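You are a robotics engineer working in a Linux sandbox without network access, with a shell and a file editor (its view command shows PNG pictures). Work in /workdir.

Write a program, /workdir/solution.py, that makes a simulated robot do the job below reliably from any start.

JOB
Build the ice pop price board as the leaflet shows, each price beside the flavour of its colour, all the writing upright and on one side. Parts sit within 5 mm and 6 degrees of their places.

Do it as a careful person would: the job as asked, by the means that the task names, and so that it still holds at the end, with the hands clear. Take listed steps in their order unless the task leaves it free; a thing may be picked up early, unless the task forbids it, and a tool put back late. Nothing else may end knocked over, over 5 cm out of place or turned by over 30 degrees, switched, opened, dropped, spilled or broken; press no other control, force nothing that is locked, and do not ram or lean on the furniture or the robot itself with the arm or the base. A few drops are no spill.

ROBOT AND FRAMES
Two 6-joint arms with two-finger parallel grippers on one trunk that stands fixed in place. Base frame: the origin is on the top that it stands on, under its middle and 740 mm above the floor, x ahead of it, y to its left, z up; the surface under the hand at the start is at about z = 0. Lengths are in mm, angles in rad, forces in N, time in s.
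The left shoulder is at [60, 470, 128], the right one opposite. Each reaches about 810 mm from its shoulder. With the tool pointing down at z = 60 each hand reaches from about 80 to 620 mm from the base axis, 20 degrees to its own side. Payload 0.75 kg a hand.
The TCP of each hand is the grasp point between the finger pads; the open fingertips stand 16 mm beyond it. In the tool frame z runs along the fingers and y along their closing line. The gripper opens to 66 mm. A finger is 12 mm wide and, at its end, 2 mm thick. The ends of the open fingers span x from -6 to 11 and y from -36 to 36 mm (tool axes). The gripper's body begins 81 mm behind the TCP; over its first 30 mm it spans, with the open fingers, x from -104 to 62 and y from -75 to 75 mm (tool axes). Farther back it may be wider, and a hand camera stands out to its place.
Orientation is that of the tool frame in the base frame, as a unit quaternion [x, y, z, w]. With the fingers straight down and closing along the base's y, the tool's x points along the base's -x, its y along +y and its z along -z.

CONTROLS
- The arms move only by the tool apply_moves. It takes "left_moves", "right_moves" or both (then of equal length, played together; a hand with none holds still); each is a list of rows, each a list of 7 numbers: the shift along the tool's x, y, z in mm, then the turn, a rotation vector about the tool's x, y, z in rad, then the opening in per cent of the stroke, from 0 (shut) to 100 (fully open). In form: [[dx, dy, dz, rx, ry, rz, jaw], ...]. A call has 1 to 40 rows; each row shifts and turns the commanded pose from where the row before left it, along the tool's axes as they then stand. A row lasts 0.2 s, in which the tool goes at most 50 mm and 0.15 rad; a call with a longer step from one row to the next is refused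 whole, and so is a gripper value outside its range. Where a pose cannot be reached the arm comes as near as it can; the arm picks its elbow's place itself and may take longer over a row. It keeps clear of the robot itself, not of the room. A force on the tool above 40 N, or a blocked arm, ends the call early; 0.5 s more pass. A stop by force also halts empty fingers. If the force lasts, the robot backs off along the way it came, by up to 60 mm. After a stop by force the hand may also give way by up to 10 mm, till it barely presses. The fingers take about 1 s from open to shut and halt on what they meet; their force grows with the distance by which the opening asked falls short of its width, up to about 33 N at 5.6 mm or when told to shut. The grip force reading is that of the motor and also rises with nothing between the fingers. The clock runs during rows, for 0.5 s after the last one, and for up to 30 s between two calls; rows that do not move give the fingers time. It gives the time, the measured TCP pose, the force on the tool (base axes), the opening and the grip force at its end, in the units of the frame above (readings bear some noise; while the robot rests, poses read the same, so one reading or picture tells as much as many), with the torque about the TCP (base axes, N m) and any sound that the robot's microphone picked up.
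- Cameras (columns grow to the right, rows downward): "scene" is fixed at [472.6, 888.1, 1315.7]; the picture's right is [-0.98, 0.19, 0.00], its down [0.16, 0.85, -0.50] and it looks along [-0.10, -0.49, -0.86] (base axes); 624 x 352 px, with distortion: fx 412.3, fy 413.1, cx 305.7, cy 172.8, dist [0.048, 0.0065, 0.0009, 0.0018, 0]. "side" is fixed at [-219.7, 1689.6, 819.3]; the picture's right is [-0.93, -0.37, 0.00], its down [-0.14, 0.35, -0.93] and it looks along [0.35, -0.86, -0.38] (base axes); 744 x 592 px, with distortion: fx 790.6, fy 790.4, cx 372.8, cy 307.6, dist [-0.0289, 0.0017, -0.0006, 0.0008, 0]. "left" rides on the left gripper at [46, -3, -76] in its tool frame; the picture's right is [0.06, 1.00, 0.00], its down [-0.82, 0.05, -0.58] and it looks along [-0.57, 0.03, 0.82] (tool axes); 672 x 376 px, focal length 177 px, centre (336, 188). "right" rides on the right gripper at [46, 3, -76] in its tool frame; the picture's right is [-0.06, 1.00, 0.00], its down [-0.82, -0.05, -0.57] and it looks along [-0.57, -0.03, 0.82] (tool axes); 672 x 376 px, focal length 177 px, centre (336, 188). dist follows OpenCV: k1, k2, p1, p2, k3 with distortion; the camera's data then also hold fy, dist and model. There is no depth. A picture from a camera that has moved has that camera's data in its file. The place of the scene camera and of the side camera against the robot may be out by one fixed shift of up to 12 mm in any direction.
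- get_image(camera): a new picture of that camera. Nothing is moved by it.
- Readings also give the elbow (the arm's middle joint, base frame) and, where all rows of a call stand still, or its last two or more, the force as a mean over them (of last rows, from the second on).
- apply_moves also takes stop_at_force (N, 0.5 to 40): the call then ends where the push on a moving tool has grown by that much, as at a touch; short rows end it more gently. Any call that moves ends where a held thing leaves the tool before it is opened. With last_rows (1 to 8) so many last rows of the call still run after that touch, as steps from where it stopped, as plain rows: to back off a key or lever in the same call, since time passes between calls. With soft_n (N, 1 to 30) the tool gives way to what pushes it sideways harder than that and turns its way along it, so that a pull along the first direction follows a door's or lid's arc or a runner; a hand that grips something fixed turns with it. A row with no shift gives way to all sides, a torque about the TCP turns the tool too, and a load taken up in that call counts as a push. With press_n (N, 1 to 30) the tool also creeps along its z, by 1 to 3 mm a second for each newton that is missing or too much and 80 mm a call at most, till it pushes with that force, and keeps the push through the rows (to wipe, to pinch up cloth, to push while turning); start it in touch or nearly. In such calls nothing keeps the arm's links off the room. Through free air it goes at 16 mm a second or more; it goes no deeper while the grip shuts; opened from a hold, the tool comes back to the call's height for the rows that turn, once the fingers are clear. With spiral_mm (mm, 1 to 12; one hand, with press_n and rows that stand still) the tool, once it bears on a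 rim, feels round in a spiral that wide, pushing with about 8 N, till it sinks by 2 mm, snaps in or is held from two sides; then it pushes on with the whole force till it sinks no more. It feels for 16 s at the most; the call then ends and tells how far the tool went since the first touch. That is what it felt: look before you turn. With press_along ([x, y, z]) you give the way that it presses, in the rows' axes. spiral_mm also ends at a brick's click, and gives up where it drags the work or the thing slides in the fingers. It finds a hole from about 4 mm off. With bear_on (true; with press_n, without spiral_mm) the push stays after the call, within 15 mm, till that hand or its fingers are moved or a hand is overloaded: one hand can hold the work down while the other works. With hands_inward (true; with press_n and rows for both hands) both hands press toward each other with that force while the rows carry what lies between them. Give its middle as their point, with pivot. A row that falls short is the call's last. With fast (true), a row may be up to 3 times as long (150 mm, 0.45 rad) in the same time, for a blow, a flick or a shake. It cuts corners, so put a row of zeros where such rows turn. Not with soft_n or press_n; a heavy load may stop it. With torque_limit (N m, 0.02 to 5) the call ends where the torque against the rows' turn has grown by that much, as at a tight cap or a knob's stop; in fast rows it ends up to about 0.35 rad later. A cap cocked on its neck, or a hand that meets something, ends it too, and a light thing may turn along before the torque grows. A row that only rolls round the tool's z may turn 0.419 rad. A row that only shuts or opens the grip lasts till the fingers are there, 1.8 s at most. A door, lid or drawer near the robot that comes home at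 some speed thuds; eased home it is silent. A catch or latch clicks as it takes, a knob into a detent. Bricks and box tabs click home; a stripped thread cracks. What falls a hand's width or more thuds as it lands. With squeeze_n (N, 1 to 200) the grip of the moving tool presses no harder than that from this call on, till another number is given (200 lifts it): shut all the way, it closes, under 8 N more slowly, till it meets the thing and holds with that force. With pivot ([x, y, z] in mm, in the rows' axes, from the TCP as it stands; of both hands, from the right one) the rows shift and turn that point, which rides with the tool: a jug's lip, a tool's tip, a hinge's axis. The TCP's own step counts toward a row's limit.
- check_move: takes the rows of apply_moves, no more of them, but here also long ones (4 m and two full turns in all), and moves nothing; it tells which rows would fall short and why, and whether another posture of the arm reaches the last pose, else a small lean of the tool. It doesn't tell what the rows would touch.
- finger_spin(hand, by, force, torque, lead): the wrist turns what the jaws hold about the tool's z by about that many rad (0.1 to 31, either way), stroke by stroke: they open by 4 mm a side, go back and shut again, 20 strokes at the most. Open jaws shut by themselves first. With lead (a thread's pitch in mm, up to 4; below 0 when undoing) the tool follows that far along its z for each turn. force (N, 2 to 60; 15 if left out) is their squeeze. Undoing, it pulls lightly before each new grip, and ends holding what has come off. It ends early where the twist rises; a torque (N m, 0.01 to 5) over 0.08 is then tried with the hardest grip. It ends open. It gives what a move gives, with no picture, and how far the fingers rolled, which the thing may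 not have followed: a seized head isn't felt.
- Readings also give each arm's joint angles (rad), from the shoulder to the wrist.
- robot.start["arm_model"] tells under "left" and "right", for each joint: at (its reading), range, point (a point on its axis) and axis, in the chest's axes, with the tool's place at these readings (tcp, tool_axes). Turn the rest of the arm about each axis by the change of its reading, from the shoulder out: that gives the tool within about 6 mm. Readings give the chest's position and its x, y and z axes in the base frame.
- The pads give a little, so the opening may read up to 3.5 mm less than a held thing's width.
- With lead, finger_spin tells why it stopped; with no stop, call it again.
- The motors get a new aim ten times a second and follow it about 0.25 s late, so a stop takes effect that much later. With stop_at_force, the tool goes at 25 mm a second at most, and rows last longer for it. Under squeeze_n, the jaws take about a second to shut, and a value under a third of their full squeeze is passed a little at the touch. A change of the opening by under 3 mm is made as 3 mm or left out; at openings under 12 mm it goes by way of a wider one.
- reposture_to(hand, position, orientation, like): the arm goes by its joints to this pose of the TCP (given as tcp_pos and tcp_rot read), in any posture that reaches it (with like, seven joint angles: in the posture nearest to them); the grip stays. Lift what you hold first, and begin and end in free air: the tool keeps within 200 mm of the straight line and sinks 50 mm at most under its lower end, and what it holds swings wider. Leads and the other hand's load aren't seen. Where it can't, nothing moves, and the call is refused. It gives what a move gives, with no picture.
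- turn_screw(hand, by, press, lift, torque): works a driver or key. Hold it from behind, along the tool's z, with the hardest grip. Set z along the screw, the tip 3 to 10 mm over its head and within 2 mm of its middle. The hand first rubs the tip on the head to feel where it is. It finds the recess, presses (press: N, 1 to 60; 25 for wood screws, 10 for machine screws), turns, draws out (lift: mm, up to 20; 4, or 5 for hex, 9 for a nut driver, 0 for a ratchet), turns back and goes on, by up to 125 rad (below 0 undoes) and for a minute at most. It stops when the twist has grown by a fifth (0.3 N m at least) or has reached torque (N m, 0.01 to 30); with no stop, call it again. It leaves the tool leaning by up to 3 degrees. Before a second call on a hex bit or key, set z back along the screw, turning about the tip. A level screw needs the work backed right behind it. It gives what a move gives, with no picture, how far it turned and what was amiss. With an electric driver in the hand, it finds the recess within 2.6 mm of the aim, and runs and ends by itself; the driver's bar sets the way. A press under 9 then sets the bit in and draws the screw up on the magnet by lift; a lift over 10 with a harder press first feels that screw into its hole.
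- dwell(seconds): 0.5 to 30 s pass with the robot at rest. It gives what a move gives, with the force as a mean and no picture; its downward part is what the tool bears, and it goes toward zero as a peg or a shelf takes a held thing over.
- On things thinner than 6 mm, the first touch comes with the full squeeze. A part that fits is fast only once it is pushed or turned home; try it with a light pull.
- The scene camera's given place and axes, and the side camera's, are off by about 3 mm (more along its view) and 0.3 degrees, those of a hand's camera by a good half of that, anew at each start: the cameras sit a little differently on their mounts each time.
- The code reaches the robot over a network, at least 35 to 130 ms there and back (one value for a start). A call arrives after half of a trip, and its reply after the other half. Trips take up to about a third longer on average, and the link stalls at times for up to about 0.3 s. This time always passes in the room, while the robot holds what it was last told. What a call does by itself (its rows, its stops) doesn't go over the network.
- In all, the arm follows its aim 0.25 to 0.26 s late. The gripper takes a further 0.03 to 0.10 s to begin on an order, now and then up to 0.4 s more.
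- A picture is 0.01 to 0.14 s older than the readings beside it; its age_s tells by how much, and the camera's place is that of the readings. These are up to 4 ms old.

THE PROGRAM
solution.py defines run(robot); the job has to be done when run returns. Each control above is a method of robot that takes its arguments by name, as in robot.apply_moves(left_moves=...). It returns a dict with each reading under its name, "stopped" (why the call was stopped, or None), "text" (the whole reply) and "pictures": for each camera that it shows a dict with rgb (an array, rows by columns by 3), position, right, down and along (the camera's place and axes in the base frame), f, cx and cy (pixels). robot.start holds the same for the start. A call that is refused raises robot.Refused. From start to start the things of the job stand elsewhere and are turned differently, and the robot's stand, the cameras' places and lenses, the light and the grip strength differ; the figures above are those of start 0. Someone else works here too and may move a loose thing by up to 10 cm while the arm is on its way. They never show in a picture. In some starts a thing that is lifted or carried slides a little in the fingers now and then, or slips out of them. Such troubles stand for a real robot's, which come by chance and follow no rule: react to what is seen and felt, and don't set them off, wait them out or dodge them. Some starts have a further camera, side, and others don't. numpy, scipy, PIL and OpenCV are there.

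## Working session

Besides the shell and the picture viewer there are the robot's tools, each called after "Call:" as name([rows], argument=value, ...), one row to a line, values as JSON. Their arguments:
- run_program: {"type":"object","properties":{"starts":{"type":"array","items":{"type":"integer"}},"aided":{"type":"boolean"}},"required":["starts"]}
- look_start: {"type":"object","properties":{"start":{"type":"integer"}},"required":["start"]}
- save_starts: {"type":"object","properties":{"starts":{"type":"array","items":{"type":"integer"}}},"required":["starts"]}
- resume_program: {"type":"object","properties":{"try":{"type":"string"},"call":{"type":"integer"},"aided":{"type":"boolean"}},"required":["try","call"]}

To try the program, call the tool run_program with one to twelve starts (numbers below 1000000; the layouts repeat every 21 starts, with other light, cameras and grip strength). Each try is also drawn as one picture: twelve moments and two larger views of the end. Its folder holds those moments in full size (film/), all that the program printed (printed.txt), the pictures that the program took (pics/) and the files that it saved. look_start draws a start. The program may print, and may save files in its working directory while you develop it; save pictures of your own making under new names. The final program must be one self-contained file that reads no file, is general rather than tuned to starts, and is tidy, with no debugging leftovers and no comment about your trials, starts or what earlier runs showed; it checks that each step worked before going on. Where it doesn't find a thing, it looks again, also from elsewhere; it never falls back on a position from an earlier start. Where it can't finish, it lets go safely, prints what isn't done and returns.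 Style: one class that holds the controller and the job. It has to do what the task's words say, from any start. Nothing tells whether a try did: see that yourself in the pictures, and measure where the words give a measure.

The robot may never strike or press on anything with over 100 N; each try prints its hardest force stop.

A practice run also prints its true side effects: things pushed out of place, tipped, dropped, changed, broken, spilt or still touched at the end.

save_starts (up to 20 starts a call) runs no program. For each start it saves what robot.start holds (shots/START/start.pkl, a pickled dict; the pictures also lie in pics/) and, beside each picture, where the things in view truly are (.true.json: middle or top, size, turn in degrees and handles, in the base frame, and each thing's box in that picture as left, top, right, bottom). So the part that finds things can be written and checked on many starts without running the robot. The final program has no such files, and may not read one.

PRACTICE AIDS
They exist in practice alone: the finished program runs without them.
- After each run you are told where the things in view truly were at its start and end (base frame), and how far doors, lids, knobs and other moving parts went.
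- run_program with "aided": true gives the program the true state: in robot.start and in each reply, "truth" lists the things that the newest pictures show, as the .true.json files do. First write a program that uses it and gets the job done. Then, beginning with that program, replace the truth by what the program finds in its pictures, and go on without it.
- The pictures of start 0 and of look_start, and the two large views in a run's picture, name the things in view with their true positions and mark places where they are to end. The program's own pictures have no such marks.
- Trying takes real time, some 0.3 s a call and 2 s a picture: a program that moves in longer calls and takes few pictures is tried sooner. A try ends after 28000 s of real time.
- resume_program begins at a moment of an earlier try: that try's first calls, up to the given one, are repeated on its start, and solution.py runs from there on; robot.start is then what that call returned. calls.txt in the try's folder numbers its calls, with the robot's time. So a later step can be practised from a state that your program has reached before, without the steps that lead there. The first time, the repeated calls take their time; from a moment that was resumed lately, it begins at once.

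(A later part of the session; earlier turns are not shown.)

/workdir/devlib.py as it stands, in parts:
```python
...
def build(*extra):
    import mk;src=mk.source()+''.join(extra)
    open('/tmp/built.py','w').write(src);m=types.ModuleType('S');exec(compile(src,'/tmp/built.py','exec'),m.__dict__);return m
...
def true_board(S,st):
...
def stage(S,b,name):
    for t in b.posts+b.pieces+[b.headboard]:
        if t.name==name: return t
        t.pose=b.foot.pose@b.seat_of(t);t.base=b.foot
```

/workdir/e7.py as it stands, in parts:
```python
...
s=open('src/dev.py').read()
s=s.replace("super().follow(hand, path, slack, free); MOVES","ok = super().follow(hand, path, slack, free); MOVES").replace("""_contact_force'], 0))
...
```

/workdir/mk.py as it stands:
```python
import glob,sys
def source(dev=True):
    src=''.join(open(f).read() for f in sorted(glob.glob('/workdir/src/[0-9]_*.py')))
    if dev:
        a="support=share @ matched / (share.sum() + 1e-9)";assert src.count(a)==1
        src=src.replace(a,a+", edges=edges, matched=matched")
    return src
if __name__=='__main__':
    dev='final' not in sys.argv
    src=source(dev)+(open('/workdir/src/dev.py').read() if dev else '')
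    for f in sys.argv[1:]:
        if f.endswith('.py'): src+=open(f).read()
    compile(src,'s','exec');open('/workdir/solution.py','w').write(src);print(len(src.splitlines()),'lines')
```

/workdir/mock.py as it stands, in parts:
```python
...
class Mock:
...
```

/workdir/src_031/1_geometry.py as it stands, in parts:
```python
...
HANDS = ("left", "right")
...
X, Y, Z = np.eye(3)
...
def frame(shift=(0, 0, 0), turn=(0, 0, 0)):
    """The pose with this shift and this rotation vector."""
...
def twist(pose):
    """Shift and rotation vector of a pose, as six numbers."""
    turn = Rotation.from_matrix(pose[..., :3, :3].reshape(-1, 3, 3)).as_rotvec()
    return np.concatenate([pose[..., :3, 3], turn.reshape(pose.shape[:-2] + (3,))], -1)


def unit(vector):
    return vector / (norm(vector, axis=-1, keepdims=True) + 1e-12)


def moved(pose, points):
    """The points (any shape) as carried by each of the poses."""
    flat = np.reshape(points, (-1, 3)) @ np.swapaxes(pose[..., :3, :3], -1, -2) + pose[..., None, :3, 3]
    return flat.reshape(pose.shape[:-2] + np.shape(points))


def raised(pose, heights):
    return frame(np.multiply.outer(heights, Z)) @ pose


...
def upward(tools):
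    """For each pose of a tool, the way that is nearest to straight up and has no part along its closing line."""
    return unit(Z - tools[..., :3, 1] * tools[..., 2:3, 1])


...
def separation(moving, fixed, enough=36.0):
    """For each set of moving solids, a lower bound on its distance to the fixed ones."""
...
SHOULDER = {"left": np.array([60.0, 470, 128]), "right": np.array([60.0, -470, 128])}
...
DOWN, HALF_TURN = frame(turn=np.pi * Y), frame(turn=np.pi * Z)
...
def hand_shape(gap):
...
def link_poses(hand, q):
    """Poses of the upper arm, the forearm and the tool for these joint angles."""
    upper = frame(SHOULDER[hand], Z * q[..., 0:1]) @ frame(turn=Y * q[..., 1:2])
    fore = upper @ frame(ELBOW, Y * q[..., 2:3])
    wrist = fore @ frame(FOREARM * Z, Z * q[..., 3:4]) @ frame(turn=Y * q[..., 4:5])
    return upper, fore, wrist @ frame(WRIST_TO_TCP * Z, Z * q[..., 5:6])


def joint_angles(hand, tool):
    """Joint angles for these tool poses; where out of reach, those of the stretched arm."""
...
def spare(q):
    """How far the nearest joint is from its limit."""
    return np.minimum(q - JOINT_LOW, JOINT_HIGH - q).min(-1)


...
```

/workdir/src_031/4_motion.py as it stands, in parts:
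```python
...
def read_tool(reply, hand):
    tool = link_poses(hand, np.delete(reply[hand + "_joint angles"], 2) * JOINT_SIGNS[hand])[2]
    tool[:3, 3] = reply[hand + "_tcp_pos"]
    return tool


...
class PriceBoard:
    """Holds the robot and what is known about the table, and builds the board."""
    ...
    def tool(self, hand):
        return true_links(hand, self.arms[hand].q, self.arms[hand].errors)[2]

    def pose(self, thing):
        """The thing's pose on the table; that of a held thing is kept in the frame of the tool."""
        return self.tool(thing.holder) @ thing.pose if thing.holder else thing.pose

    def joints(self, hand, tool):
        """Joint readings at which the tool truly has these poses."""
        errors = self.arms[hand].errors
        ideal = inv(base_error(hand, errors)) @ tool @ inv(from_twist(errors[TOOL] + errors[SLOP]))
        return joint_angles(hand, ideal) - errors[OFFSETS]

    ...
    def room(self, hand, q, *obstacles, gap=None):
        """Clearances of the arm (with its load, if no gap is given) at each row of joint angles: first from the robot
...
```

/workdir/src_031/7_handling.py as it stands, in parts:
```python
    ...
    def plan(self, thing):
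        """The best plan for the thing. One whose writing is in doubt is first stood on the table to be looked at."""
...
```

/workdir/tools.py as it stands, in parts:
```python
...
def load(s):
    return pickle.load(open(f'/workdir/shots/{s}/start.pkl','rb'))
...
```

```bash
cd /workdir && grep -h '!! call' runs/0[23]*/log.txt | grep -i reach | cut -c1-300 | head -12; echo; grep -c -i 'reach' runs/02[5-9]*/log.txt runs/03[01]*/log.txt | grep -v ':0'; echo; cut -c1-500 runs/016_start25/printed.txt | head -20; grep -n -B8 -A12 check_move runs/016_start25/solution.py | cut -c1-240 | tail -50; ls runs/016_start25 runs/014_start25; cat cs2.py
```

```text
   !! call 292 left hand out of reach,  row 15 (row 15: the arm can't take that pose from this posture; short by 15.0 mm and 0.052 rad)
   !! call 285 right hand out of reach, row 3 (row 3: the arm would meet the robot's body; short by 12.0 mm and 0.0 rad)
   !! call 211 right hand out of reach, row 3 (row 3: the arm would meet the robot's body; short by 4.0 mm and 0.0 rad)
   !! call 213 right hand out of reach, row 1 (row 1: the arm would meet the robot's body; short by 6.0 mm and 0.0 rad)
   !! call 433 right hand out of reach, row 2 (row 2: the arm would meet the robot's body; short by 7.0 mm and 0.0 rad)
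   !! call 435 right hand out of reach, row 1 (row 1: the arm would meet the robot's body; short by 6.0 mm and 0.017 rad)
   !! call 437 right hand out of reach, row 1 (row 1: the arm would meet the robot's body; short by 7.0 mm and 0.0 rad)
   !! call 439 right hand out of reach, row 1 (row 1: the arm would meet the robot's body; short by 6.0 mm and 0.0 rad)
   !! call 448 right hand out of reach, row 1 (row 1: the arm would meet the robot's body; short by 10.0 mm and 0.017 rad)
   !! call 455 right hand out of reach, row 3 (row 3: the arm would meet the robot's body; short by 6.0 mm and 0.0 rad)
   !! call 364 right hand out of reach, row 3 (row 3: the arm would meet the robot's body; short by 11.0 mm and 0.0 rad)
   !! call 371 right hand out of reach, row 3 (row 3: the arm would meet the robot's body; short by 12.0 mm and 0.0 rad)

runs/025_start68/log.txt:4
runs/031_start108/log.txt:1
runs/031_start89/log.txt:4

225-    here=frame(robot.start['right_tcp_pos'],Rotation.from_quat(robot.start['right_tcp_rot']).as_rotvec())
226-    while len(out)<330:
227-        a,r=rng.uniform(-.6,2.2),rng.uniform(110,230)
228-        T=frame((60+r*np.cos(a),-470+r*np.sin(a),24),rng.uniform(-3.1,3.1)*Z)@DOWN@frame(turn=(0,rng.normal()*.3,0))
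229-        qs=joint_angles(hand,raised(T,np.array([0,90.])));q0=joint_angles(hand,here)
230-        if spare(qs).min()<.05: continue
231-        up=raised(T,90);path=[here,raised(here,60)]+list(link_poses(hand,np.linspace(joint_angles(hand,raised(here,60)),qs[1],9))[2][1:])+[raised(T,h) for h in (75,60,45,30,15,0)]
232-        P=np.array(path);rows=[s+[50] for s in twist(inv(P[:-1])@P[1:]).tolist()]
233:        try: out.append((T,robot.check_move(right_moves=rows)['text']))
234-        except robot.Refused as e: out.append((T,'REF '+str(e)))
235-    pickle.dump(out,open('probe.pkl','wb'))
runs/014_start25:
calls.txt
film.png
printed.txt
solution.py

runs/016_start25:
calls.txt
film.png
printed.txt
probe.pkl
solution.py
from devlib import *
S=build();out=pickle.load(open('cs.pkl','rb'));run=np.array([o[0] for o in out]);col=np.array([o[1] for o in out]);A=np.array([o[2:] for o in out])
def inr(a,c): 
    R=S.COLOURS[c];return np.all([(a[:,i]>=R[i][0])&(a[:,i]<=R[i][1]) for i in range(3)],0)
cols=['green','yellow','pink','blue','white','brown','dark wood','light wood']
print(' '*12,*['%10s'%c for c in cols])
for r in sorted(set(run)):
    print(r,*['%10.2f'%inr(A[(run==r)&(col==c)&(A[:,3]<.5)],c).mean() if ((run==r)&(col==c)&(A[:,3]<.5)).sum()>15 else ' '*10 for c in cols])
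im=np.full((900,1500,3),255,np.uint8)
C=dict(green=(0,160,0),yellow=(220,200,0),pink=(255,0,160),blue=(0,0,255),white=(120,200,255),brown=(0,0,0));C['dark wood']=(130,70,20);C['light wood']=(255,140,0)
for i in np.random.permutation(len(A)):
    h,s,v,_=A[i]
    if -60<h<70:
        cv2.circle(im,(int((h+60)/130*740),int(880-s*860)),1,C[col[i]],-1)
        cv2.circle(im,(760+int((h+60)/130*740),int(880-v/1.3*860)),1,C[col[i]],-1)
for h in range(-60,71,10):
    for o in(0,760):cv2.putText(im,str(h),(o+int((h+60)/130*740)-8,896),0,.4,(0,0,0))
for s in np.arange(0,1.01,.1):cv2.putText(im,'%.1f'%s,(0,int(880-s*860)),0,.4,(0,0,0))
for s in np.arange(0,1.31,.1):cv2.putText(im,'%.1f'%s,(760,int(880-s/1.3*860)),0,.4,(0,0,0))
save('g',im)
```

```bash
cd /workdir && export OMP_NUM_THREADS=1 OPENBLAS_NUM_THREADS=1 && cat pr.py pr2.py | cut -c1-260; python - <<'E'
import pickle,collections,re
out=pickle.load(open('/workdir/runs/016_start25/probe.pkl','rb'))
print(len(out))
c=collections.Counter(re.sub(r'[-\d.]+','#',t)[:400] for T,t in out)
for k,v in c.most_common(12): print(v,k)
for T,t in out[:12]: print(T[:3,3].round(),t[:700])
E
sed -n 215,226p runs/016_start25/solution.py | cut -c1-200
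```

```text
import pickle,re,collections
from devlib import *
from mock import Mock
S=build();b=S.PriceBoard(Mock(S,4));D=pickle.load(open('runs/016_start25/probe.pkl','rb'))
print(collections.Counter(re.sub(r'[-\d.]+','#',t.split('(')[1].split(';')[0] if '(' in t else t)[:70] for T,t in D).most_common(5))
P=[];H=(75,60,45,30,15,0)
for T,t in D:
    m=re.search(r'short: row ([\d, ]+)',t);rows=[int(x) for x in m[1].replace(',',' ').split()] if m else []
    if rows and (rows[0]<10 or 'body' not in t):continue
    for k,h in enumerate(H):
        P.append((S.raised(T,h),10+k in rows))
        if 10+k in rows:break
T=np.array([p[0] for p in P]);bad=np.array([p[1] for p in P]);q=S.joint_angles('right',T);print(len(T),bad.sum())
body=b.body('right',q,33);own=b.room('right',q,gap=33)[0]
print('own bad',np.percentile(own[bad],[0,25,50,75,90,100]),'good',np.percentile(own[~bad],[0,1,5,10,25]))
up=S.inv(S.link_poses('right',q)[0])[:,None];fold=body[:,4:]@np.swapaxes(up[...,:3,:3],-1,-2)+up[...,None,:3,3]
a=S.separation(body[:,1:],S.ROBOT_STAND,90.);c=S.separation(fold,S.UPPER_ARM_SHAPE,90.)
for n,v in(('stand',a),('upper',c)):print(n,'bad',np.percentile(v[bad],[0,25,50,75,90,100]),'good',np.percentile(v[~bad],[0,1,5,10,25]))
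# distance of points on the tool's axis from the shoulder's column
for back in(0,60,100,140,200):
    p=T[:,:3,3]-back*T[:,:3,2]-S.SHOULDER['right'];d=np.hypot(np.hypot(p[:,0],p[:,1]),np.maximum(p[:,2],0));print(back,'bad',np.percentile(d[bad],[0,50,90,100]),'good',np.percentile(d[~bad],[0,1,5,10,25]))
print('elbow bad',np.percentile(q[bad,2],[0,10,50,100]),'good',np.percentile(q[~bad,2],[50,90,99,100]))
pickle.dump((T,bad),open('/tmp/pb.pkl','wb'))
import pickle
from devlib import *
from scipy.optimize import minimize
S=build();T,bad=pickle.load(open('/tmp/pb.pkl','rb'));q=S.joint_angles('right',T)
W=S.frame(S.SHOULDER['right']*(1,1,0),q[:,:1]*S.Z)
hand=S.moved(S.inv(W)@T,S.hand_shape(33)[2:10]if 0 else S.hand_shape(33)[:10]);I=S.inv(T)
def report(n,d):
    t=min(np.sort(d[bad]),key=lambda t:3*(d[bad]>t).sum()+(d[~bad]<=t).sum());print(n,'thr %.1f missed %d false %d'%(t,(d[bad]>t).sum(),(d[~bad]<=t).sum()),'bad',np.percentile(d[bad],[50,90,100]))
def boxd(p,lo,hi):return S.norm(np.maximum(np.maximum(lo-p,p-hi),0),axis=-1)
def f(x):
    col=S.SHOULDER['right']*(1,1,0)+np.outer(np.linspace(x[0],x[1],8),S.Z);p=S.moved(I,col)
    return np.minimum(boxd(p,np.array([x[2],-x[4],x[5]]),np.array([x[3],x[4],x[6]])),boxd(p,np.array([x[7],-x[9],x[10]]),np.array([x[8],x[9],x[11]]))).min(1)
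def loss(x):
    z=(f(x)-x[12])/3;return (3*np.logaddexp(0,z[bad]).sum()+np.logaddexp(0,-z[~bad]).sum())+(((x-x0)/15)**2).sum()
x0=np.array([20,140,-20,26,75,-104,-81,-104,62,20,-135,-80,70.]);r=minimize(loss,x0,method='Powell');print(r.x.round(),r.fun);report('boxes',f(r.x))
for n,sh in(('sq52',[S.solid(52,52,(20,146))]),('oct',None)):
    if sh is None:
        a=[S.separation(hand,S.moved(S.frame(turn=k*S.Z),S.solid(52,52,(20,146))[None]),90.) for k in(0,np.pi/4)];report(n,np.maximum(*a))
    else: report(n+' turned',S.separation(hand,np.array(sh),90.))
330
210 every row is in reach
25 right hand would fall short: row #, #, # (row #: the arm would meet the robot's body; short by # mm and # rad; no clear posture reaches the last pose from here; it does with the tool turned by [#, #, #] rad about the base axes)
24 right hand would fall short: row #, #, #, #, # (row #: the arm would meet the robot's body; short by # mm and # rad; no clear posture reaches the last pose from here)
21 right hand would fall short: row #, #, #, #, #, # (row #: the arm would meet the robot's body; short by # mm and # rad; no clear posture reaches the last pose from here)
17 right hand would fall short: row #, #, #, # (row #: the arm would meet the robot's body; short by # mm and # rad; no clear posture reaches the last pose from here; it does with the tool turned by [#, #, #] rad about the base axes)
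14 right hand would fall short: row #, # (row #: the arm would meet the robot's body; short by # mm and # rad; no clear posture reaches the last pose from here; it does with the tool turned by [#, #, #] rad about the base axes)
14 right hand would fall short: row # (row #: the arm would meet the robot's body; short by # mm and # rad; no clear posture reaches the last pose from here; it does with the tool turned by [#, #, #] rad about the base axes)
4 right hand would fall short: row #, #, #, #, # (row #: the arm would meet the robot's body; short by # mm and # rad; no clear posture reaches the last pose from here; it does with the tool turned by [#, #, #] rad about the base axes)
1 right hand would fall short: row #, #, #, # (row #: the arm would meet the robot's body; short by # mm and # rad; no clear posture reaches the last pose from here)
[ 215. -427.   24.] every row is in reach
[ 127. -379.   24.] right hand would fall short: row 11, 12, 13, 14, 15 (row 11: the arm would meet the robot's body; short by 17.0 mm and 0.0 rad; no clear posture reaches the last pose from here)
[ 254. -405.   24.] every row is in reach
[ 214. -505.   24.] every row is in reach
[  70. -327.   24.] right hand would fall short: row 14, 15 (row 14: the arm would meet the robot's body; short by 13.0 mm and 0.0 rad; no clear posture reaches the last pose from here; it does with the tool turned by [-0.244, 0.017, 0.07] rad about the base axes)
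[ -38. -299.   24.] every row is in reach
[ 284. -504.   24.] every row is in reach
[ 144. -285.   24.] every row is in reach
[ 213. -551.   24.] every row is in reach
[ 138. -272.   24.] every row is in reach
[  29. -302.   24.] every row is in reach
[ 265. -508.   24.] every row is in reach

def effort(step):
    """About how far the hand and its load sweep in this step of the joints."""
    return norm(step * JOINT_LEVERS, axis=-1)



import pickle
def run(robot):
    rng=np.random.default_rng(1);out=[];hand='right'
    here=frame(robot.start['right_tcp_pos'],Rotation.from_quat(robot.start['right_tcp_rot']).as_rotvec())
    while len(out)<330:
```

```bash
cd /workdir && export OMP_NUM_THREADS=1 OPENBLAS_NUM_THREADS=1 && python pr.py && python pr2.py; cat > g1.py <<'E'
from devlib import *
S=build()
b=true_board(S,98%21);t=stage(S,b,'pink tile');print(t.pose.round(1))
for attempt in range(9):
    c,h,g,d=b.plan(t);tool=t.pose@g.taking
    q=b.joints(h,S.frame(np.multiply.outer((0,15,35,60),S.upward(tool)))@tool)
    print('%.1f'%c,h,d and d.func.__name__,'lean',g.lean,'open',g.opening,'z',tool[:3,2].round(2),'x',tool[:3,0].round(2),'own',b.room(h,q,gap=g.opening)[0].round(),'q',q[0].round(2))
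    b.failures.append((h,tool))
E
python g1.py
```

```text
[('every row is in reach', 210), ("row #: the arm would meet the robot's body", 120)]
1645 120
own bad [-40.8  -12.2   -4.96   3.38   8.99  25.9 ] good [-40.8  -21.64  -5.56   2.2   14.39]
stand bad [-25.8    2.8   10.04  18.38  23.99  40.9 ] good [-25.8   -6.64   9.44  17.2   29.39]
upper bad [-3.82 31.13 39.36 47.53 53.04 71.71] good [ 2.94 19.75 37.32 45.61 64.04]
0 bad [110.45 136.75 166.24 211.64] good [110.45 125.07 139.19 149.05 162.79]
60 bad [105.45 139.23 158.34 182.84] good [108.33 128.82 142.15 150.37 166.61]
100 bad [114.33 144.79 162.45 181.45] good [121.77 136.42 149.14 155.44 172.58]
140 bad [128.06 159.16 177.22 208.26] good [132.14 145.12 159.63 167.44 183.87]
200 bad [133.64 193.21 220.38 258.31] good [140.04 168.61 185.2  196.08 212.89]
elbow bad [2.46 2.6  2.69 2.89] good [2.55 2.68 2.78 2.87]
[  20.   77.  -16.   17.   41. -113.  -59.  -36.   29.   11. -135.  -40.  116.] 525.7276015164796
boxes thr 117.9 missed 20 false 100 bad [110.16 121.57 139.84]
sq52 turned thr 20.9 missed 34 false 147 bad [15.95 35.46 50.76]
oct thr 20.9 missed 36 false 136 bad [17.17 35.46 50.76]
[[   0.5    0.9    0.   179. ]
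 [  -0.9    0.5    0.  -374. ]
 [   0.     0.     1.     0. ]
 [   0.     0.     0.     1. ]]
17.3 right set_down lean 0.0 open 34.0 z [-0.31  0.56 -0.77] x [ 0.37 -0.67 -0.64] own [ 3.  7. 12. 13.] q [-0.17 -0.1   2.66  0.58  1.14 -2.65]
16.8 right None lean 0.0 open 27.0 z [ 0.2  -0.36 -0.91] x [ 0.44 -0.8   0.41] own [ 4.  9. 12. 12.] q [ 1.18 -0.25  2.62 -0.37  1.07 -0.67]
18.7 right set_down lean 0.0 open 27.0 z [ 0.24 -0.44 -0.87] x [-0.42  0.76 -0.5 ] own [ 3.  7. 13. 27.] q [ 1.27 -0.14  2.59 -0.41  1.11  2.6 ]
20.6 right set_down lean 0.0 open 34.0 z [-0.31  0.56 -0.77] x [-0.37  0.67  0.64] own [ 3.  7. 11. 11.] q [-0.17 -0.1   2.66  0.58  1.14  0.49]
24.8 right None lean 0.0 open 27.0 z [ 0.2  -0.36 -0.91] x [ 0.44 -0.8   0.41] own [ 4.  9. 12. 12.] q [ 1.18 -0.25  2.62 -0.37  1.07 -0.67]
25.4 right set_down lean 0.0 open 27.0 z [ 0.24 -0.44 -0.87] x [-0.42  0.76 -0.5 ] own [ 3.  7. 13. 27.] q [ 1.27 -0.14  2.59 -0.41  1.11  2.6 ]
25.1 right set_down lean 0.0 open 27.0 z [-0.24  0.44 -0.87] x [ 0.42 -0.76 -0.5 ] own [5. 7. 7. 7.] q [-0.04 -0.24  2.7   0.52  1.04 -2.47]
26.4 right set_down lean 0.0 open 27.0 z [-0.24  0.44 -0.87] x [-0.42  0.76  0.5 ] own [4. 4. 4. 4.] q [-0.04 -0.24  2.7   0.52  1.04  0.68]
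27.0 right None lean -30.0 open 66.0 z [-0.02 -0.75 -0.66] x [ 0.65 -0.51  0.56] own [ 4. 17. 29. 35.] q [ 1.1   0.15  2.39 -0.33  1.41 -0.98]
```

```bash
cd /workdir && cat > /tmp/x_probe.py <<'E'

import pickle
def run(robot):
    rng=np.random.default_rng(2);out=[]
    while len(out)<1500:
        hand=HANDS[len(out)%3>0];side=1 if hand=='right' else -1
        here=read_tool(robot.start,hand)
        a,r=side*rng.uniform(-1.2,2.4),rng.uniform(70,120)
        T=frame(SHOULDER[hand]*(1,1,0)+(r*np.cos(a),r*np.sin(a),rng.choice([20,25,30,50,80,130])),rng.normal(size=3)*(.45,.45,0))@frame(turn=rng.uniform(-3.1,3.1)*Z)@DOWN
        line=frame(np.outer(np.linspace(176,0,23),(np.cos(a),np.sin(a),0)))@T
        qs=joint_angles(hand,line);up=raised(line[0],80)
        if spare(qs[:16]).min()<.0 or spare(joint_angles(hand,up))<0 or T[2,2]>-.4: continue
        P=np.array([here]+list(link_poses(hand,np.linspace(joint_angles(hand,here),joint_angles(hand,up),10))[2][1:])+list(line))
        jaw=float(rng.choice([0,45,45,100]))
        rows=[s+[jaw] for s in twist(inv(P[:-1])@P[1:]).tolist()]
        try: out.append((hand,P,jaw,robot.check_move(**{hand+'_moves':rows})['text']))
        except robot.Refused as e: out.append((hand,P,jaw,'REF '+str(e)))
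    pickle.dump(out,open('probe.pkl','wb'))
E
python mk.py final /tmp/x_probe.py
```

```text
2111 lines
```

Call:
resume_program(try="033_start98", call=2)

```text
start 98: the program ran to its end; ended at 188 s after 1500 calls; force stops 0; side effects: none; picture: runs/034_start98/film.png
truly, at the start (base frame, mm): price board foot middle [301.0, -64.0, 20.0], turned 100.0 degrees; grooved post middle [490.0, -13.0, 110.0], turned -101.0 degrees; grooved post middle [477.0, -82.0, 110.0], turned -101.0 degrees; grooved post middle [465.0, -151.0, 110.0], turned -101.0 degrees; coconut slat middle [141.0, 269.0, 16.0], turned -61.0 degrees; white price tile middle [130.0, -193.0, 16.0], turned -117.0 degrees; strawberry slat middle [432.0, 172.0, 16.0], turned 90.0 degrees; pink price tile middle [179.0, -374.0, 16.0], turned -61.0 degrees; mango slat middle [238.0, 237.0, 16.0], turned -90.0 degrees; yellow price tile middle [270.0, -516.0, 16.0], turned 174.0 degrees; chocolate slat middle [433.0, 382.0, 16.0], turned -41.0 degrees; brown price tile middle [281.0, -325.0, 16.0], turned 44.0 degrees; lime slat middle [95.0, 44.0, 16.0], turned 105.0 degrees; green price tile middle [290.0, -423.0, 16.0], turned -1.0 degrees; headboard middle [552.0, -319.0, 39.0], turned -15.0 degrees; post block middle [477.0, -82.0, 19.0], turned -101.0 degrees
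truly, at the end (base frame, mm): price board foot middle [301.0, -64.0, 20.0], turned 100.0 degrees; grooved post middle [490.0, -13.0, 110.0], turned -101.0 degrees; grooved post middle [477.0, -82.0, 110.0], turned -101.0 degrees; grooved post middle [465.0, -151.0, 110.0], turned -101.0 degrees; coconut slat middle [141.0, 269.0, 16.0], turned -61.0 degrees; white price tile middle [130.0, -193.0, 16.0], turned -117.0 degrees; strawberry slat middle [432.0, 172.0, 16.0], turned 90.0 degrees; pink price tile middle [179.0, -374.0, 16.0], turned -61.0 degrees; mango slat middle [238.0, 237.0, 16.0], turned -90.0 degrees; yellow price tile middle [270.0, -516.0, 16.0], turned 174.0 degrees; chocolate slat middle [433.0, 382.0, 16.0], turned -41.0 degrees; brown price tile middle [281.0, -325.0, 16.0], turned 44.0 degrees; lime slat middle [95.0, 44.0, 16.0], turned 105.0 degrees; green price tile middle [290.0, -423.0, 16.0], turned -1.0 degrees; headboard middle [552.0, -319.0, 39.0], turned -15.0 degrees; post block middle [477.0, -82.0, 19.0], turned -101.0 degrees
```

```bash
cd /workdir && export OMP_NUM_THREADS=1 OPENBLAS_NUM_THREADS=1 && python mk.py final && cat > g2.py <<'E'
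import pickle,re,collections
from devlib import *
from mock import Mock
S=build();b=S.PriceBoard(Mock(S,4));D=pickle.load(open('runs/034_start98/probe.pkl','rb'))
print(collections.Counter(re.sub(r'[-\d.]+','#',t.split('(')[1].split(';')[0] if '(' in t else t)[:70] for h,P,j,t in D).most_common(8))
B=[];sh=[]
for h,P,j,t in D:
    m=re.search(r'\(row (\d+): the arm would meet the robot.s body; short by ([\d.]+) mm and ([\d.]+)',t)
    if not m or int(m[1])<11: continue
    k=int(m[1]);sh.append((float(m[2]),float(m[3])));d=S.unit(P[k-1][:3,3]-P[k][:3,3]);B.append((h,S.frame(d*float(m[2]))@P[k],j,float(m[2])))
print(len(B),collections.Counter(s[0] for s in sh).most_common(20),collections.Counter(s[1] for s in sh).most_common(5))
pickle.dump(B,open('/tmp/B.pkl','wb'))
own=np.array([b.room(h,S.joint_angles(h,T)[None],gap=.66*j)[0,0] for h,T,j,s in B]);print(np.percentile(own,[0,5,25,50,75,95,100]))
import matplotlib;matplotlib.use('Agg');import matplotlib.pyplot as plt
f,ax=plt.subplots(2,5,figsize=(20,9))
for i,back in enumerate((0,50,90,140,200)):
    p=np.array([(T[:3,3]-back*T[:3,2]-S.SHOULDER[h]*(1,1,0)) for h,T,j,s in B]);c=[j for h,T,j,s in B]
    ax[0,i].scatter(np.hypot(p[:,0],p[:,1]),p[:,2],3,c);ax[1,i].scatter(p[:,0],p[:,1],3,[h=='left' for h,*_ in B]);ax[0,i].axis('equal');ax[1,i].axis('equal')
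plt.tight_layout();plt.savefig('v/g.png',dpi=70)
E
python g2.py
```

```text
2093 lines
[("row #: the arm would meet the robot's body", 1312), ('every row is in reach', 186), ('row #: joint # at its end ', 1), ("row #: the arm can't take that pose from this posture", 1)]
1275 [(9.0, 173), (7.0, 171), (4.0, 159), (6.0, 153), (5.0, 152), (10.0, 148), (8.0, 144), (3.0, 91), (11.0, 80), (12.0, 4)] [(0.0, 1275)]
[-48.85 -26.4   -5.12   7.39  16.62  30.9   35.  ]Traceback (most recent call last):
  File "/workdir/g2.py", line 14, in <module>
    import matplotlib;matplotlib.use('Agg');import matplotlib.pyplot as plt
    ^^^^^^^^^^^^^^^^^
ModuleNotFoundError: No module named 'matplotlib'
```

```bash
cd /workdir && export OMP_NUM_THREADS=1 OPENBLAS_NUM_THREADS=1 && cat > g3.py <<'E'
import pickle
from devlib import *
S=build();B=pickle.load(open('/tmp/B.pkl','rb'))
T=np.array([b[1] for b in B]);base=np.array([S.SHOULDER[b[0]]*(1,1,0) for b in B]);jaw=np.array([b[2] for b in B]);left=np.array([b[0]=='left' for b in B])
def panel(x,y,c,title):
    im=np.full((440,440,3),255,np.uint8)
    for g in range(-250,251,50):
        u=int(220+g*.8);cv2.line(im,(u,0),(u,440),(225,)*3 if g else (150,)*3);cv2.line(im,(0,u),(440,u),(225,)*3 if g else (150,)*3)
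    for a,b_,k in zip(x,y,c):cv2.circle(im,(int(220+a*.8),int(220-b_*.8)),1,[(0,0,0),(255,0,0),(0,0,255)][int(k)],-1)
    cv2.putText(im,title,(5,15),0,.5,(0,0,0));return im
rows=[[],[],[]]
for back in (0,60,100,170):
    p=T[:,:3,3]-back*T[:,:3,2]-base
    rows[0].append(panel(np.hypot(p[:,0],p[:,1])-100,p[:,2]-100,jaw//45,'r-100,z-100 back %d'%back));rows[1].append(panel(p[:,0],p[:,1],left,'xy'))
for z in (40,130):
    p=np.einsum('nji,nj->ni',T[:,:3,:3],base+z*S.Z-T[:,:3,3])
    rows[2]+= [panel(p[:,0],p[:,1],jaw//45,'tool xy of z%d'%z),panel(np.hypot(p[:,0],p[:,1]),p[:,2],jaw//45,'tool r,z')]
cv2.imwrite('v/g.png',np.vstack([np.hstack(r) for r in rows]))
E
python g3.py
```

```text
(no output)
```

View /workdir/v/g.png

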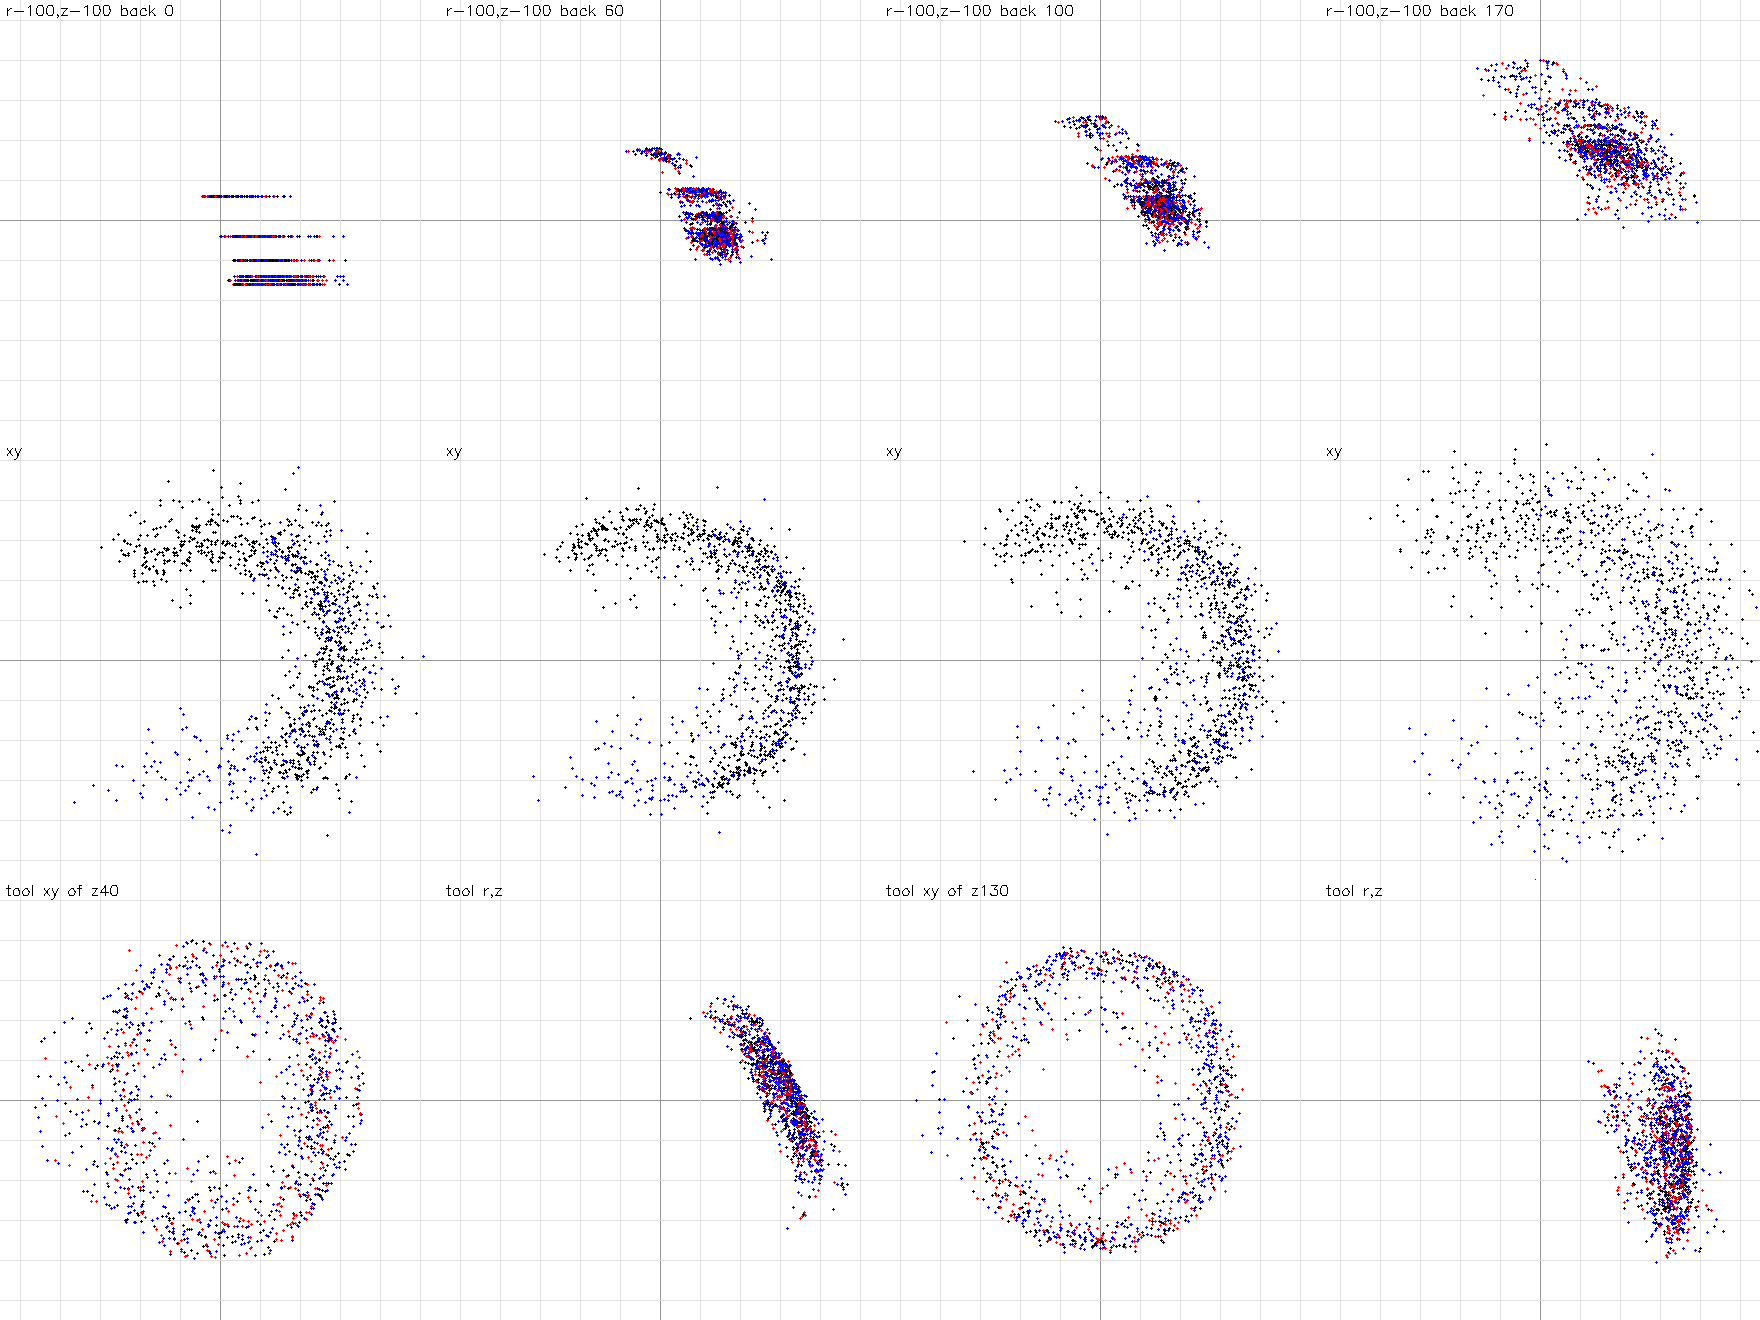

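```bash
cd /workdir && export OMP_NUM_THREADS=1 OPENBLAS_NUM_THREADS=1 && cat > g4.py <<'E'
import pickle
from devlib import *
from scipy.optimize import least_squares
S=build();B=pickle.load(open('/tmp/B.pkl','rb'))
T=np.array([b[1] for b in B]);T[:,:3,3]-=np.array([S.SHOULDER[b[0]]*(1,1,0) for b in B]);jaw=np.array([b[2] for b in B]);left=np.array([b[0]=='left' for b in B])
def dist(x,T=T):
    z0,z1=x[:2];balls=x[2:].reshape(-1,4);balls=np.vstack([balls,balls*(1,-1,1,1)])
    p=S.moved(T,balls[:,:3]);p[...,2]-=p[...,2].clip(z0,z1)
    return S.norm(p,axis=2)-balls[:,3]
rng=np.random.default_rng(0)
init=[(0,50,-90,130),(0,25,-10,110),(-80,0,-110,115),(45,0,-85,110),(0,35,-45,120),(0,0,-150,120),(0,0,-100,130),(10,60,-90,100)]
for K in (3,4,5,6,8):
    best=None
    for trial in range(8):
        x0=np.r_[0,80,np.ravel(init[:K])]+rng.normal(size=2+4*K)*6*(trial>0)
        r=least_squares(lambda x:np.r_[dist(x).min(1),(x-x0)/30],x0,loss='soft_l1',f_scale=3)
        if best is None or r.cost<best.cost:best=r
    d=dist(best.x);e=d.min(1);print(K,'z',best.x[:2].round(),'\n',best.x[2:].reshape(-1,4).round(),np.bincount(d.argmin(1)%K),'sd %.1f'%e.std(),np.percentile(e,[0,1,5,50,95,99,100]))
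a=np.arctan2(T[:,1,3],T[:,0,3])
for lo in np.arange(-2.4,2.4,.3):
    m=(a>lo)&(a<lo+.3);print('%.1f'%lo,*['%5.1f+-%.1f'%(e[m&k].mean(),e[m&k].std()) if (m&k).sum()>3 else '          ' for k in(left,~left)])
for j in (0,45,100):print(j,e[jaw==j].mean())
for z in sorted(set(T[:,2,3].round())):print(z,e[T[:,2,3].round()==z].mean(),e[T[:,2,3].round()==z].std())
E
python g4.py
```

```text
3 z [52. 31.] 
 [[  -1.   34.  -75.  164.]
 [   2.   34.   -0.  129.]
 [-102.  -10. -117.  131.]] [611 582  82] sd 7.9 [-25.19 -19.16 -13.31  -0.03  11.99  19.57  31.75]
4 z [-0. 31.] 
 [[  -2.   37.  -70.  159.]
 [   2.   34.   -2.  129.]
 [-105.  -11. -117.  129.]
 [  96.  -14.  -84.   88.]] [559 581  83  52] sd 7.6 [-24.6  -19.24 -12.94  -0.    10.88  19.45  32.01]
5 z [50. 33.] 
 [[  -2.   47.  -86.  154.]
 [   2.   32.    7.  124.]
 [-105.  -11. -119.  128.]
 [ 103.   22.  -81.   80.]
 [  -0.   38.  -45.  148.]] [203 405  84  61 522] sd 7.4 [-24.37 -19.39 -13.83   0.19  10.8   19.67  33.36]
6 z [39. 33.] 
 [[  -2.   47.  -86.  154.]
 [   2.   32.    7.  125.]
 [-106.   11. -119.  128.]
 [ 102.   22.  -81.   80.]
 [  -0.   38.  -45.  148.]
 [   0.    0. -150.  120.]] [202 411  84  61 517] sd 7.4 [-24.41 -19.43 -13.74   0.16  10.88  19.68  33.3 ]
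8 z [39. 33.] 
 [[  -2.   47.  -86.  153.]
 [   2.   32.    8.  124.]
 [-110.  -16. -116.  122.]
 [ 103.   22.  -81.   79.]
 [  -0.   38.  -45.  148.]
 [  13.   -2. -150.  119.]
 [  -5.    3.  -96.  132.]
 [  -4.   66.  -92.   93.]] [203 403  80  61 528] sd 7.4 [-24.09 -19.41 -13.65   0.15  10.83  19.57  33.36]
-2.4   2.2+-9.7           
-2.1  -1.2+-8.0           
-1.8  -3.8+-6.0           
-1.5  -3.5+-9.6           
-1.2  -1.9+-7.4  -1.4+-7.8
-0.9  -0.7+-7.4   2.2+-7.7
-0.6   1.5+-6.1   1.6+-7.1
-0.3  -1.2+-5.6  -0.3+-6.2
-0.0  -0.8+-6.7  -2.0+-6.7
0.3   2.9+-8.4   0.8+-6.3
0.6   3.2+-7.8  -0.9+-6.6
0.9  -1.5+-6.9  -2.8+-6.7
1.2             -3.5+-7.0
1.5             -0.9+-7.6
1.8              1.0+-6.8
2.1              2.7+-6.7
0 -0.4606261659218813
45 -0.12225123241891912
100 -0.6424518377579128
20.0 -1.0859822076399417 5.860096182558792
25.0 -0.8882027489566237 6.350914336737288
30.0 -0.5579635701546316 6.211831695840787
50.0 0.5480017044828802 5.77400824199672
80.0 1.6209973780909623 8.32179937929531
130.0 -3.6042101635288875 12.434727717300433
```

```bash
cd /workdir && export OMP_NUM_THREADS=1 OPENBLAS_NUM_THREADS=1 && cat > g5.py <<'E'
import pickle,sys
from devlib import *
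from scipy.optimize import least_squares
S=build();B=pickle.load(open('/tmp/B.pkl','rb'))
T=np.array([b[1] for b in B]);T[:,:3,3]-=np.array([S.SHOULDER[b[0]]*(1,1,0) for b in B])
def mir(b):return np.vstack([b,b*(1,-1,1,1)])
def model(x,K,tau,jac=False):
    h,s=x[:4*K].reshape(-1,4),x[4*K:].reshape(-1,4);M=len(s);H,Sb=mir(h),mir(s)
    v=S.moved(T,H[:,:3])[:,:,None]-Sb[:,:3];n=S.norm(v,axis=3);d=n-H[:,3,None]-Sb[:,3]
    m=d.min((1,2));w=np.exp(-(d-m[:,None,None])/tau);Z=w.sum((1,2));w/=Z[:,None,None]
    if not jac:return m-tau*np.log(Z)
    u=v/n[...,None]*w[...,None]
    JH=np.concatenate([u.sum(2)@T[:,:3,:3],-w.sum(2)[...,None]],2);JS=np.concatenate([-u.sum(1),-w.sum(1)[...,None]],2)
    return np.hstack([(JH[:,:K]+JH[:,K:]*(1,-1,1,1)).reshape(len(T),-1),(JS[:,:M]+JS[:,M:]*(1,-1,1,1)).reshape(len(T),-1)])
rng=np.random.default_rng(0)
hi=[(0,55,-90,35),(0,30,-5,20),(-80,0,-110,35),(45,0,-85,25),(0,40,-45,30),(0,0,-150,40)]
si=[(35,35,20,60),(-35,35,20,60),(0,0,100,60),(70,25,10,35),(25,70,10,35),(30,30,60,50),(-30,30,60,50)]
for K,M in ((3,2),(4,3),(5,5),(6,7)):
    best=None
    for trial in range(4):
        x0=np.r_[np.ravel(hi[:K]),np.ravel(si[:M])].astype(float);x=x0+rng.normal(size=len(x0))*6
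        for tau in(4,1,.2):
            r=least_squares(lambda x:np.r_[model(x,K,tau),(x-x0)/20],x,lambda x:np.vstack([model(x,K,tau,1),np.eye(len(x))/20]),loss='soft_l1',f_scale=3,max_nfev=60);x=r.x
        if best is None or r.cost<best.cost:best=r
    e=model(best.x,K,.01);print(K,M,'\n',np.c_[best.x.reshape(-1,4),-model(best.x,K,.01,1).sum(0)[3::4]].round(),'sd %.1f'%e.std(),np.percentile(e,[0,1,5,50,95,99,100]),'low %.1f'%e[T[:,2,3]<60].std(),flush=True)
E
python g5.py
```

```text
3 2 
 [[  -1.   36.  -79.   53.  592.]
 [   2.   34.   -3.   24.  609.]
 [-107.  -16. -115.   17.   74.]
 [  43.   28.   56.   59.  912.]
 [ -20.   40.   58.   64.  363.]] sd 6.8 [-27.23 -15.76  -9.91   0.12  10.68  25.98  44.29] low 5.8
4 3 
 [[  -1.   41.  -69.   44.  582.]
 [   2.   34.   -1.   21.  545.]
 [-106.  -18. -115.   15.   94.]
 [  79.   14.  -83.   -8.   54.]
 [  44.   29.   56.   59.  878.]
 [ -20.   42.   58.   64.  355.]
 [  10.   19.  172.    4.   42.]] sd 5.3 [-26.93 -17.46  -9.62   0.07   7.29  11.71  35.85] low 4.7
5 5 
 [[  -2.   55.  -88.   33.  149.]
 [   3.   33.    3.   19.  440.]
 [-105.  -19. -114.   14.   92.]
 [  77.  -13.  -83.   -7.   60.]
 [   0.   40.  -52.   37.  533.]
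 [  59.   29.   60.   47.  504.]
 [ -20.   44.   58.   63.  346.]
 [  -3.   23.  180.    9.   49.]
 [  83.   21.  -18.   25.    4.]
 [  45.   42.   58.   49.  372.]] sd 4.7 [-23.69 -14.03  -7.74   0.09   6.04  12.16  40.39] low 4.0
6 7 
 [[  -1.   56.  -87.   29.  152.]
 [   3.   33.    2.   15.  439.]
 [-103.  -14. -115.   14.   90.]
 [  75.   12.  -82.   -9.   57.]
 [   0.   40.  -51.   32.  524.]
 [  -7.   -7. -130.   55.   13.]
 [  61.   29.   61.   49.  491.]
 [ -28.   58.   63.   51.  182.]
 [   4.   28.  183.    8.   56.]
 [  87.   22.  -18.   26.    5.]
 [  -7.   55.   63.   53.  166.]
 [  49.   46.   59.   49.  357.]
 [-133.    8.   67.   58.   19.]] sd 4.1 [-22.01 -11.91  -7.25   0.14   5.64  10.19  17.17] low 3.4
```

```bash
cd /workdir && sed -e 's/len(out)<1500/len(out)<300/' -e "s/    rng=np.random.default_rng(2);out=\[\]/    rng=np.random.default_rng(2);out=[];robot.apply_moves(left_moves=[[0]*6+[40]]*6,right_moves=[[0]*6+[40]]*6)/" /tmp/x_probe.py > /tmp/x_probe2.py && python mk.py final /tmp/x_probe2.py
```

```text
2111 lines
```

Call:
resume_program(try="033_start98", call=2)

```text
start 98: the program ran to its end; ended at 41 s after 301 calls; force stops 0; side effects: none; picture: runs/035_start98/film.png
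truly, at the start (base frame, mm): price board foot middle [301.0, -64.0, 20.0], turned 100.0 degrees; grooved post middle [490.0, -13.0, 110.0], turned -101.0 degrees; grooved post middle [477.0, -82.0, 110.0], turned -101.0 degrees; grooved post middle [465.0, -151.0, 110.0], turned -101.0 degrees; coconut slat middle [141.0, 269.0, 16.0], turned -61.0 degrees; white price tile middle [130.0, -193.0, 16.0], turned -117.0 degrees; strawberry slat middle [432.0, 172.0, 16.0], turned 90.0 degrees; pink price tile middle [179.0, -374.0, 16.0], turned -61.0 degrees; mango slat middle [238.0, 237.0, 16.0], turned -90.0 degrees; yellow price tile middle [270.0, -516.0, 16.0], turned 174.0 degrees; chocolate slat middle [433.0, 382.0, 16.0], turned -41.0 degrees; brown price tile middle [281.0, -325.0, 16.0], turned 44.0 degrees; lime slat middle [95.0, 44.0, 16.0], turned 105.0 degrees; green price tile middle [290.0, -423.0, 16.0], turned -1.0 degrees; headboard middle [552.0, -319.0, 39.0], turned -15.0 degrees; post block middle [477.0, -82.0, 19.0], turned -101.0 degrees
truly, at the end (base frame, mm): price board foot middle [301.0, -64.0, 20.0], turned 100.0 degrees; grooved post middle [490.0, -13.0, 110.0], turned -101.0 degrees; grooved post middle [477.0, -82.0, 110.0], turned -101.0 degrees; grooved post middle [465.0, -151.0, 110.0], turned -101.0 degrees; coconut slat middle [141.0, 269.0, 16.0], turned -61.0 degrees; white price tile middle [130.0, -193.0, 16.0], turned -117.0 degrees; strawberry slat middle [432.0, 172.0, 16.0], turned 90.0 degrees; pink price tile middle [179.0, -374.0, 16.0], turned -61.0 degrees; mango slat middle [238.0, 237.0, 16.0], turned -90.0 degrees; yellow price tile middle [270.0, -516.0, 16.0], turned 174.0 degrees; chocolate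 slat middle [433.0, 382.0, 16.0], turned -41.0 degrees; brown price tile middle [281.0, -325.0, 16.0], turned 44.0 degrees; lime slat middle [95.0, 44.0, 16.0], turned 105.0 degrees; green price tile middle [290.0, -423.0, 16.0], turned -1.0 degrees; headboard middle [552.0, -319.0, 39.0], turned -15.0 degrees; post block middle [477.0, -82.0, 19.0], turned -101.0 degrees
```

```bash
cd /workdir && python mk.py final && python - <<'E'
import pickle,re,numpy as np
A,B=(pickle.load(open(f'runs/{r}_start98/probe.pkl','rb')) for r in('034','035'))
def lim(t):
    m=re.search(r'\(row (\d+): the arm would meet the robot.s body; short by ([\d.]+) mm',t);return 8*int(m[1])-float(m[2]) if m and int(m[1])>10 else np.nan
d=np.array([lim(b[3])-lim(a[3]) for a,b in zip(A,B)]);print(np.nanpercentile(d,[0,5,25,50,75,95,100]),np.isnan(d).sum())
E
```

```text
2093 lines
[-22.  -2.   0.   6.  16.  20.  21.] 53
```

```bash
cd /workdir && export OMP_NUM_THREADS=1 OPENBLAS_NUM_THREADS=1 && cat > g6.py <<'E'
import pickle,re
from devlib import *
from mock import Mock
from scipy.optimize import least_squares
S=build();B=[]
for run,gap in(('034',66),('035',26.4)):
  for h,P,j,t in pickle.load(open(f'runs/{run}_start98/probe.pkl','rb')):
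    m=re.search(r'\(row (\d+): the arm would meet the robot.s body; short by ([\d.]+) mm and ([\d.]+)',t)
    if not m or int(m[1])<11: continue
    k=int(m[1]);d=S.unit(P[k-1][:3,3]-P[k][:3,3]);B.append((h,S.frame(d*float(m[2]))@P[k],gap))
pickle.dump(B,open('limits.pkl','wb'))
T=np.array([b[1] for b in B]);T[:,:3,3]-=np.array([S.SHOULDER[b[0]]*(1,1,0) for b in B]);gap=np.array([b[2] for b in B])
q=np.array([S.joint_angles(h,P) for h,P,g in B]);U=S.link_poses('right',q);rel=S.inv(U[0])@U[2]
up=S.separation(np.array([S.moved(r,S.hand_shape(g)) for r,g in zip(rel,gap)]),S.UPPER_ARM_SHAPE,90.)
def dist(x):
    z0,rho,cx,um=x[:4];balls=x[4:].reshape(-1,4);c=np.tile(balls[:,:3],(len(T),1,1));c[:,:2,1]+=gap[:,None]/2
    c=np.concatenate([c,c*(1,-1,1)],1);p=c@np.swapaxes(T[:,:3,:3],1,2)+T[:,None,:3,3]
    return np.c_[np.hypot(np.maximum(np.hypot(p[...,0]-cx,p[...,1])-rho,0),p[...,2]-z0)-np.tile(balls[:,3],2),up-um]
rng=np.random.default_rng(0)
init=[(0,0,0,70),(0,8,-50,90),(0,56,-88,85),(-103,15,-115,70),(55,5,-82,60)]
for K in (4,5):
    best=None
    for trial in range(5):
        x0=np.r_[60,55,0,10,np.ravel(init[:K])]
        r=least_squares(lambda x:np.r_[dist(x).min(1),(x-x0)/15],x0+rng.normal(size=4+4*K)*5,loss='soft_l1',f_scale=3)
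        if best is None or r.cost<best.cost:best=r
    d=dist(best.x);e=d.min(1);print(K,'z',best.x[:4].round(),'\n',best.x[4:].reshape(-1,4).round(),np.bincount(d.argmin(1)),'sd %.1f'%e.std(),np.percentile(e,[0,1,5,50,95,99,100]))
a=np.arctan2(T[:,1,3],T[:,0,3])
print(*['%.1f:%.1f+-%.1f'%(lo,e[m].mean(),e[m].std()) for lo in np.arange(0,2.4,.2) for m in[(abs(a)>lo)&(abs(a)<lo+.2)]])
for j in set(gap):print(j,e[gap==j].mean())
for z in sorted(set(T[:,2,3].round())):print(z,e[T[:,2,3].round()==z].mean(),e[T[:,2,3].round()==z].std())
for k in range(d.shape[1]):m=d.argmin(1)==k;print(k,m.sum(),e[m].mean().round(1),e[m].std().round(1))
E
python g6.py
```

```text
4 z [59. 67.  1. 10.] 
 [[   3.   -0.    3.   61.]
 [   0.    5.  -46.   76.]
 [   0.   28.  -97.  100.]
 [-101.   11. -117.   63.]] [245 267 158  34 244 260 177  40  98] sd 6.0 [-22.25 -14.9  -10.48   0.08   8.81  14.26  34.76]
5 z [60. 68.  1. 10.] 
 [[   3.   -0.    2.   60.]
 [   0.    6.  -49.   76.]
 [  -1.   56.  -89.   74.]
 [-103.   13. -115.   59.]
 [  65.    7.  -83.   46.]] [245 291  76  37  47 262 286  93  44  38 104] sd 5.3 [-17.91 -13.17  -8.99   0.16   7.63  11.62  34.81]
0.0:-1.2+-4.4 0.2:0.1+-4.7 0.4:1.7+-4.5 0.6:0.9+-4.9 0.8:-0.4+-5.1 1.0:-2.5+-4.8 1.2:-3.4+-4.9 1.4:-3.8+-5.3 1.6:0.4+-5.6 1.8:1.1+-4.9 2.0:3.0+-4.7 2.2:4.4+-6.9
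66.0 -0.12217774455228365
26.4 -0.3921695994551699
20.0 -0.12761824691412874 4.747585965515641
25.0 -0.37111787260561385 5.404774168041954
30.0 -0.04926916810526913 5.10628822281592
50.0 -0.5816253477715084 5.150523035232115
80.0 -0.4285642069006508 5.824093548713464
130.0 1.5252894995084327 5.469865330311974
0 245 -0.9 5.6
1 291 0.3 5.2
2 76 -0.2 5.9
3 37 0.2 5.6
4 47 -0.3 5.7
5 262 0.3 5.2
6 286 -0.5 5.2
7 93 -0.0 4.7
8 44 -0.7 5.7
9 38 -0.1 3.7
10 104 0.2 5.5
```

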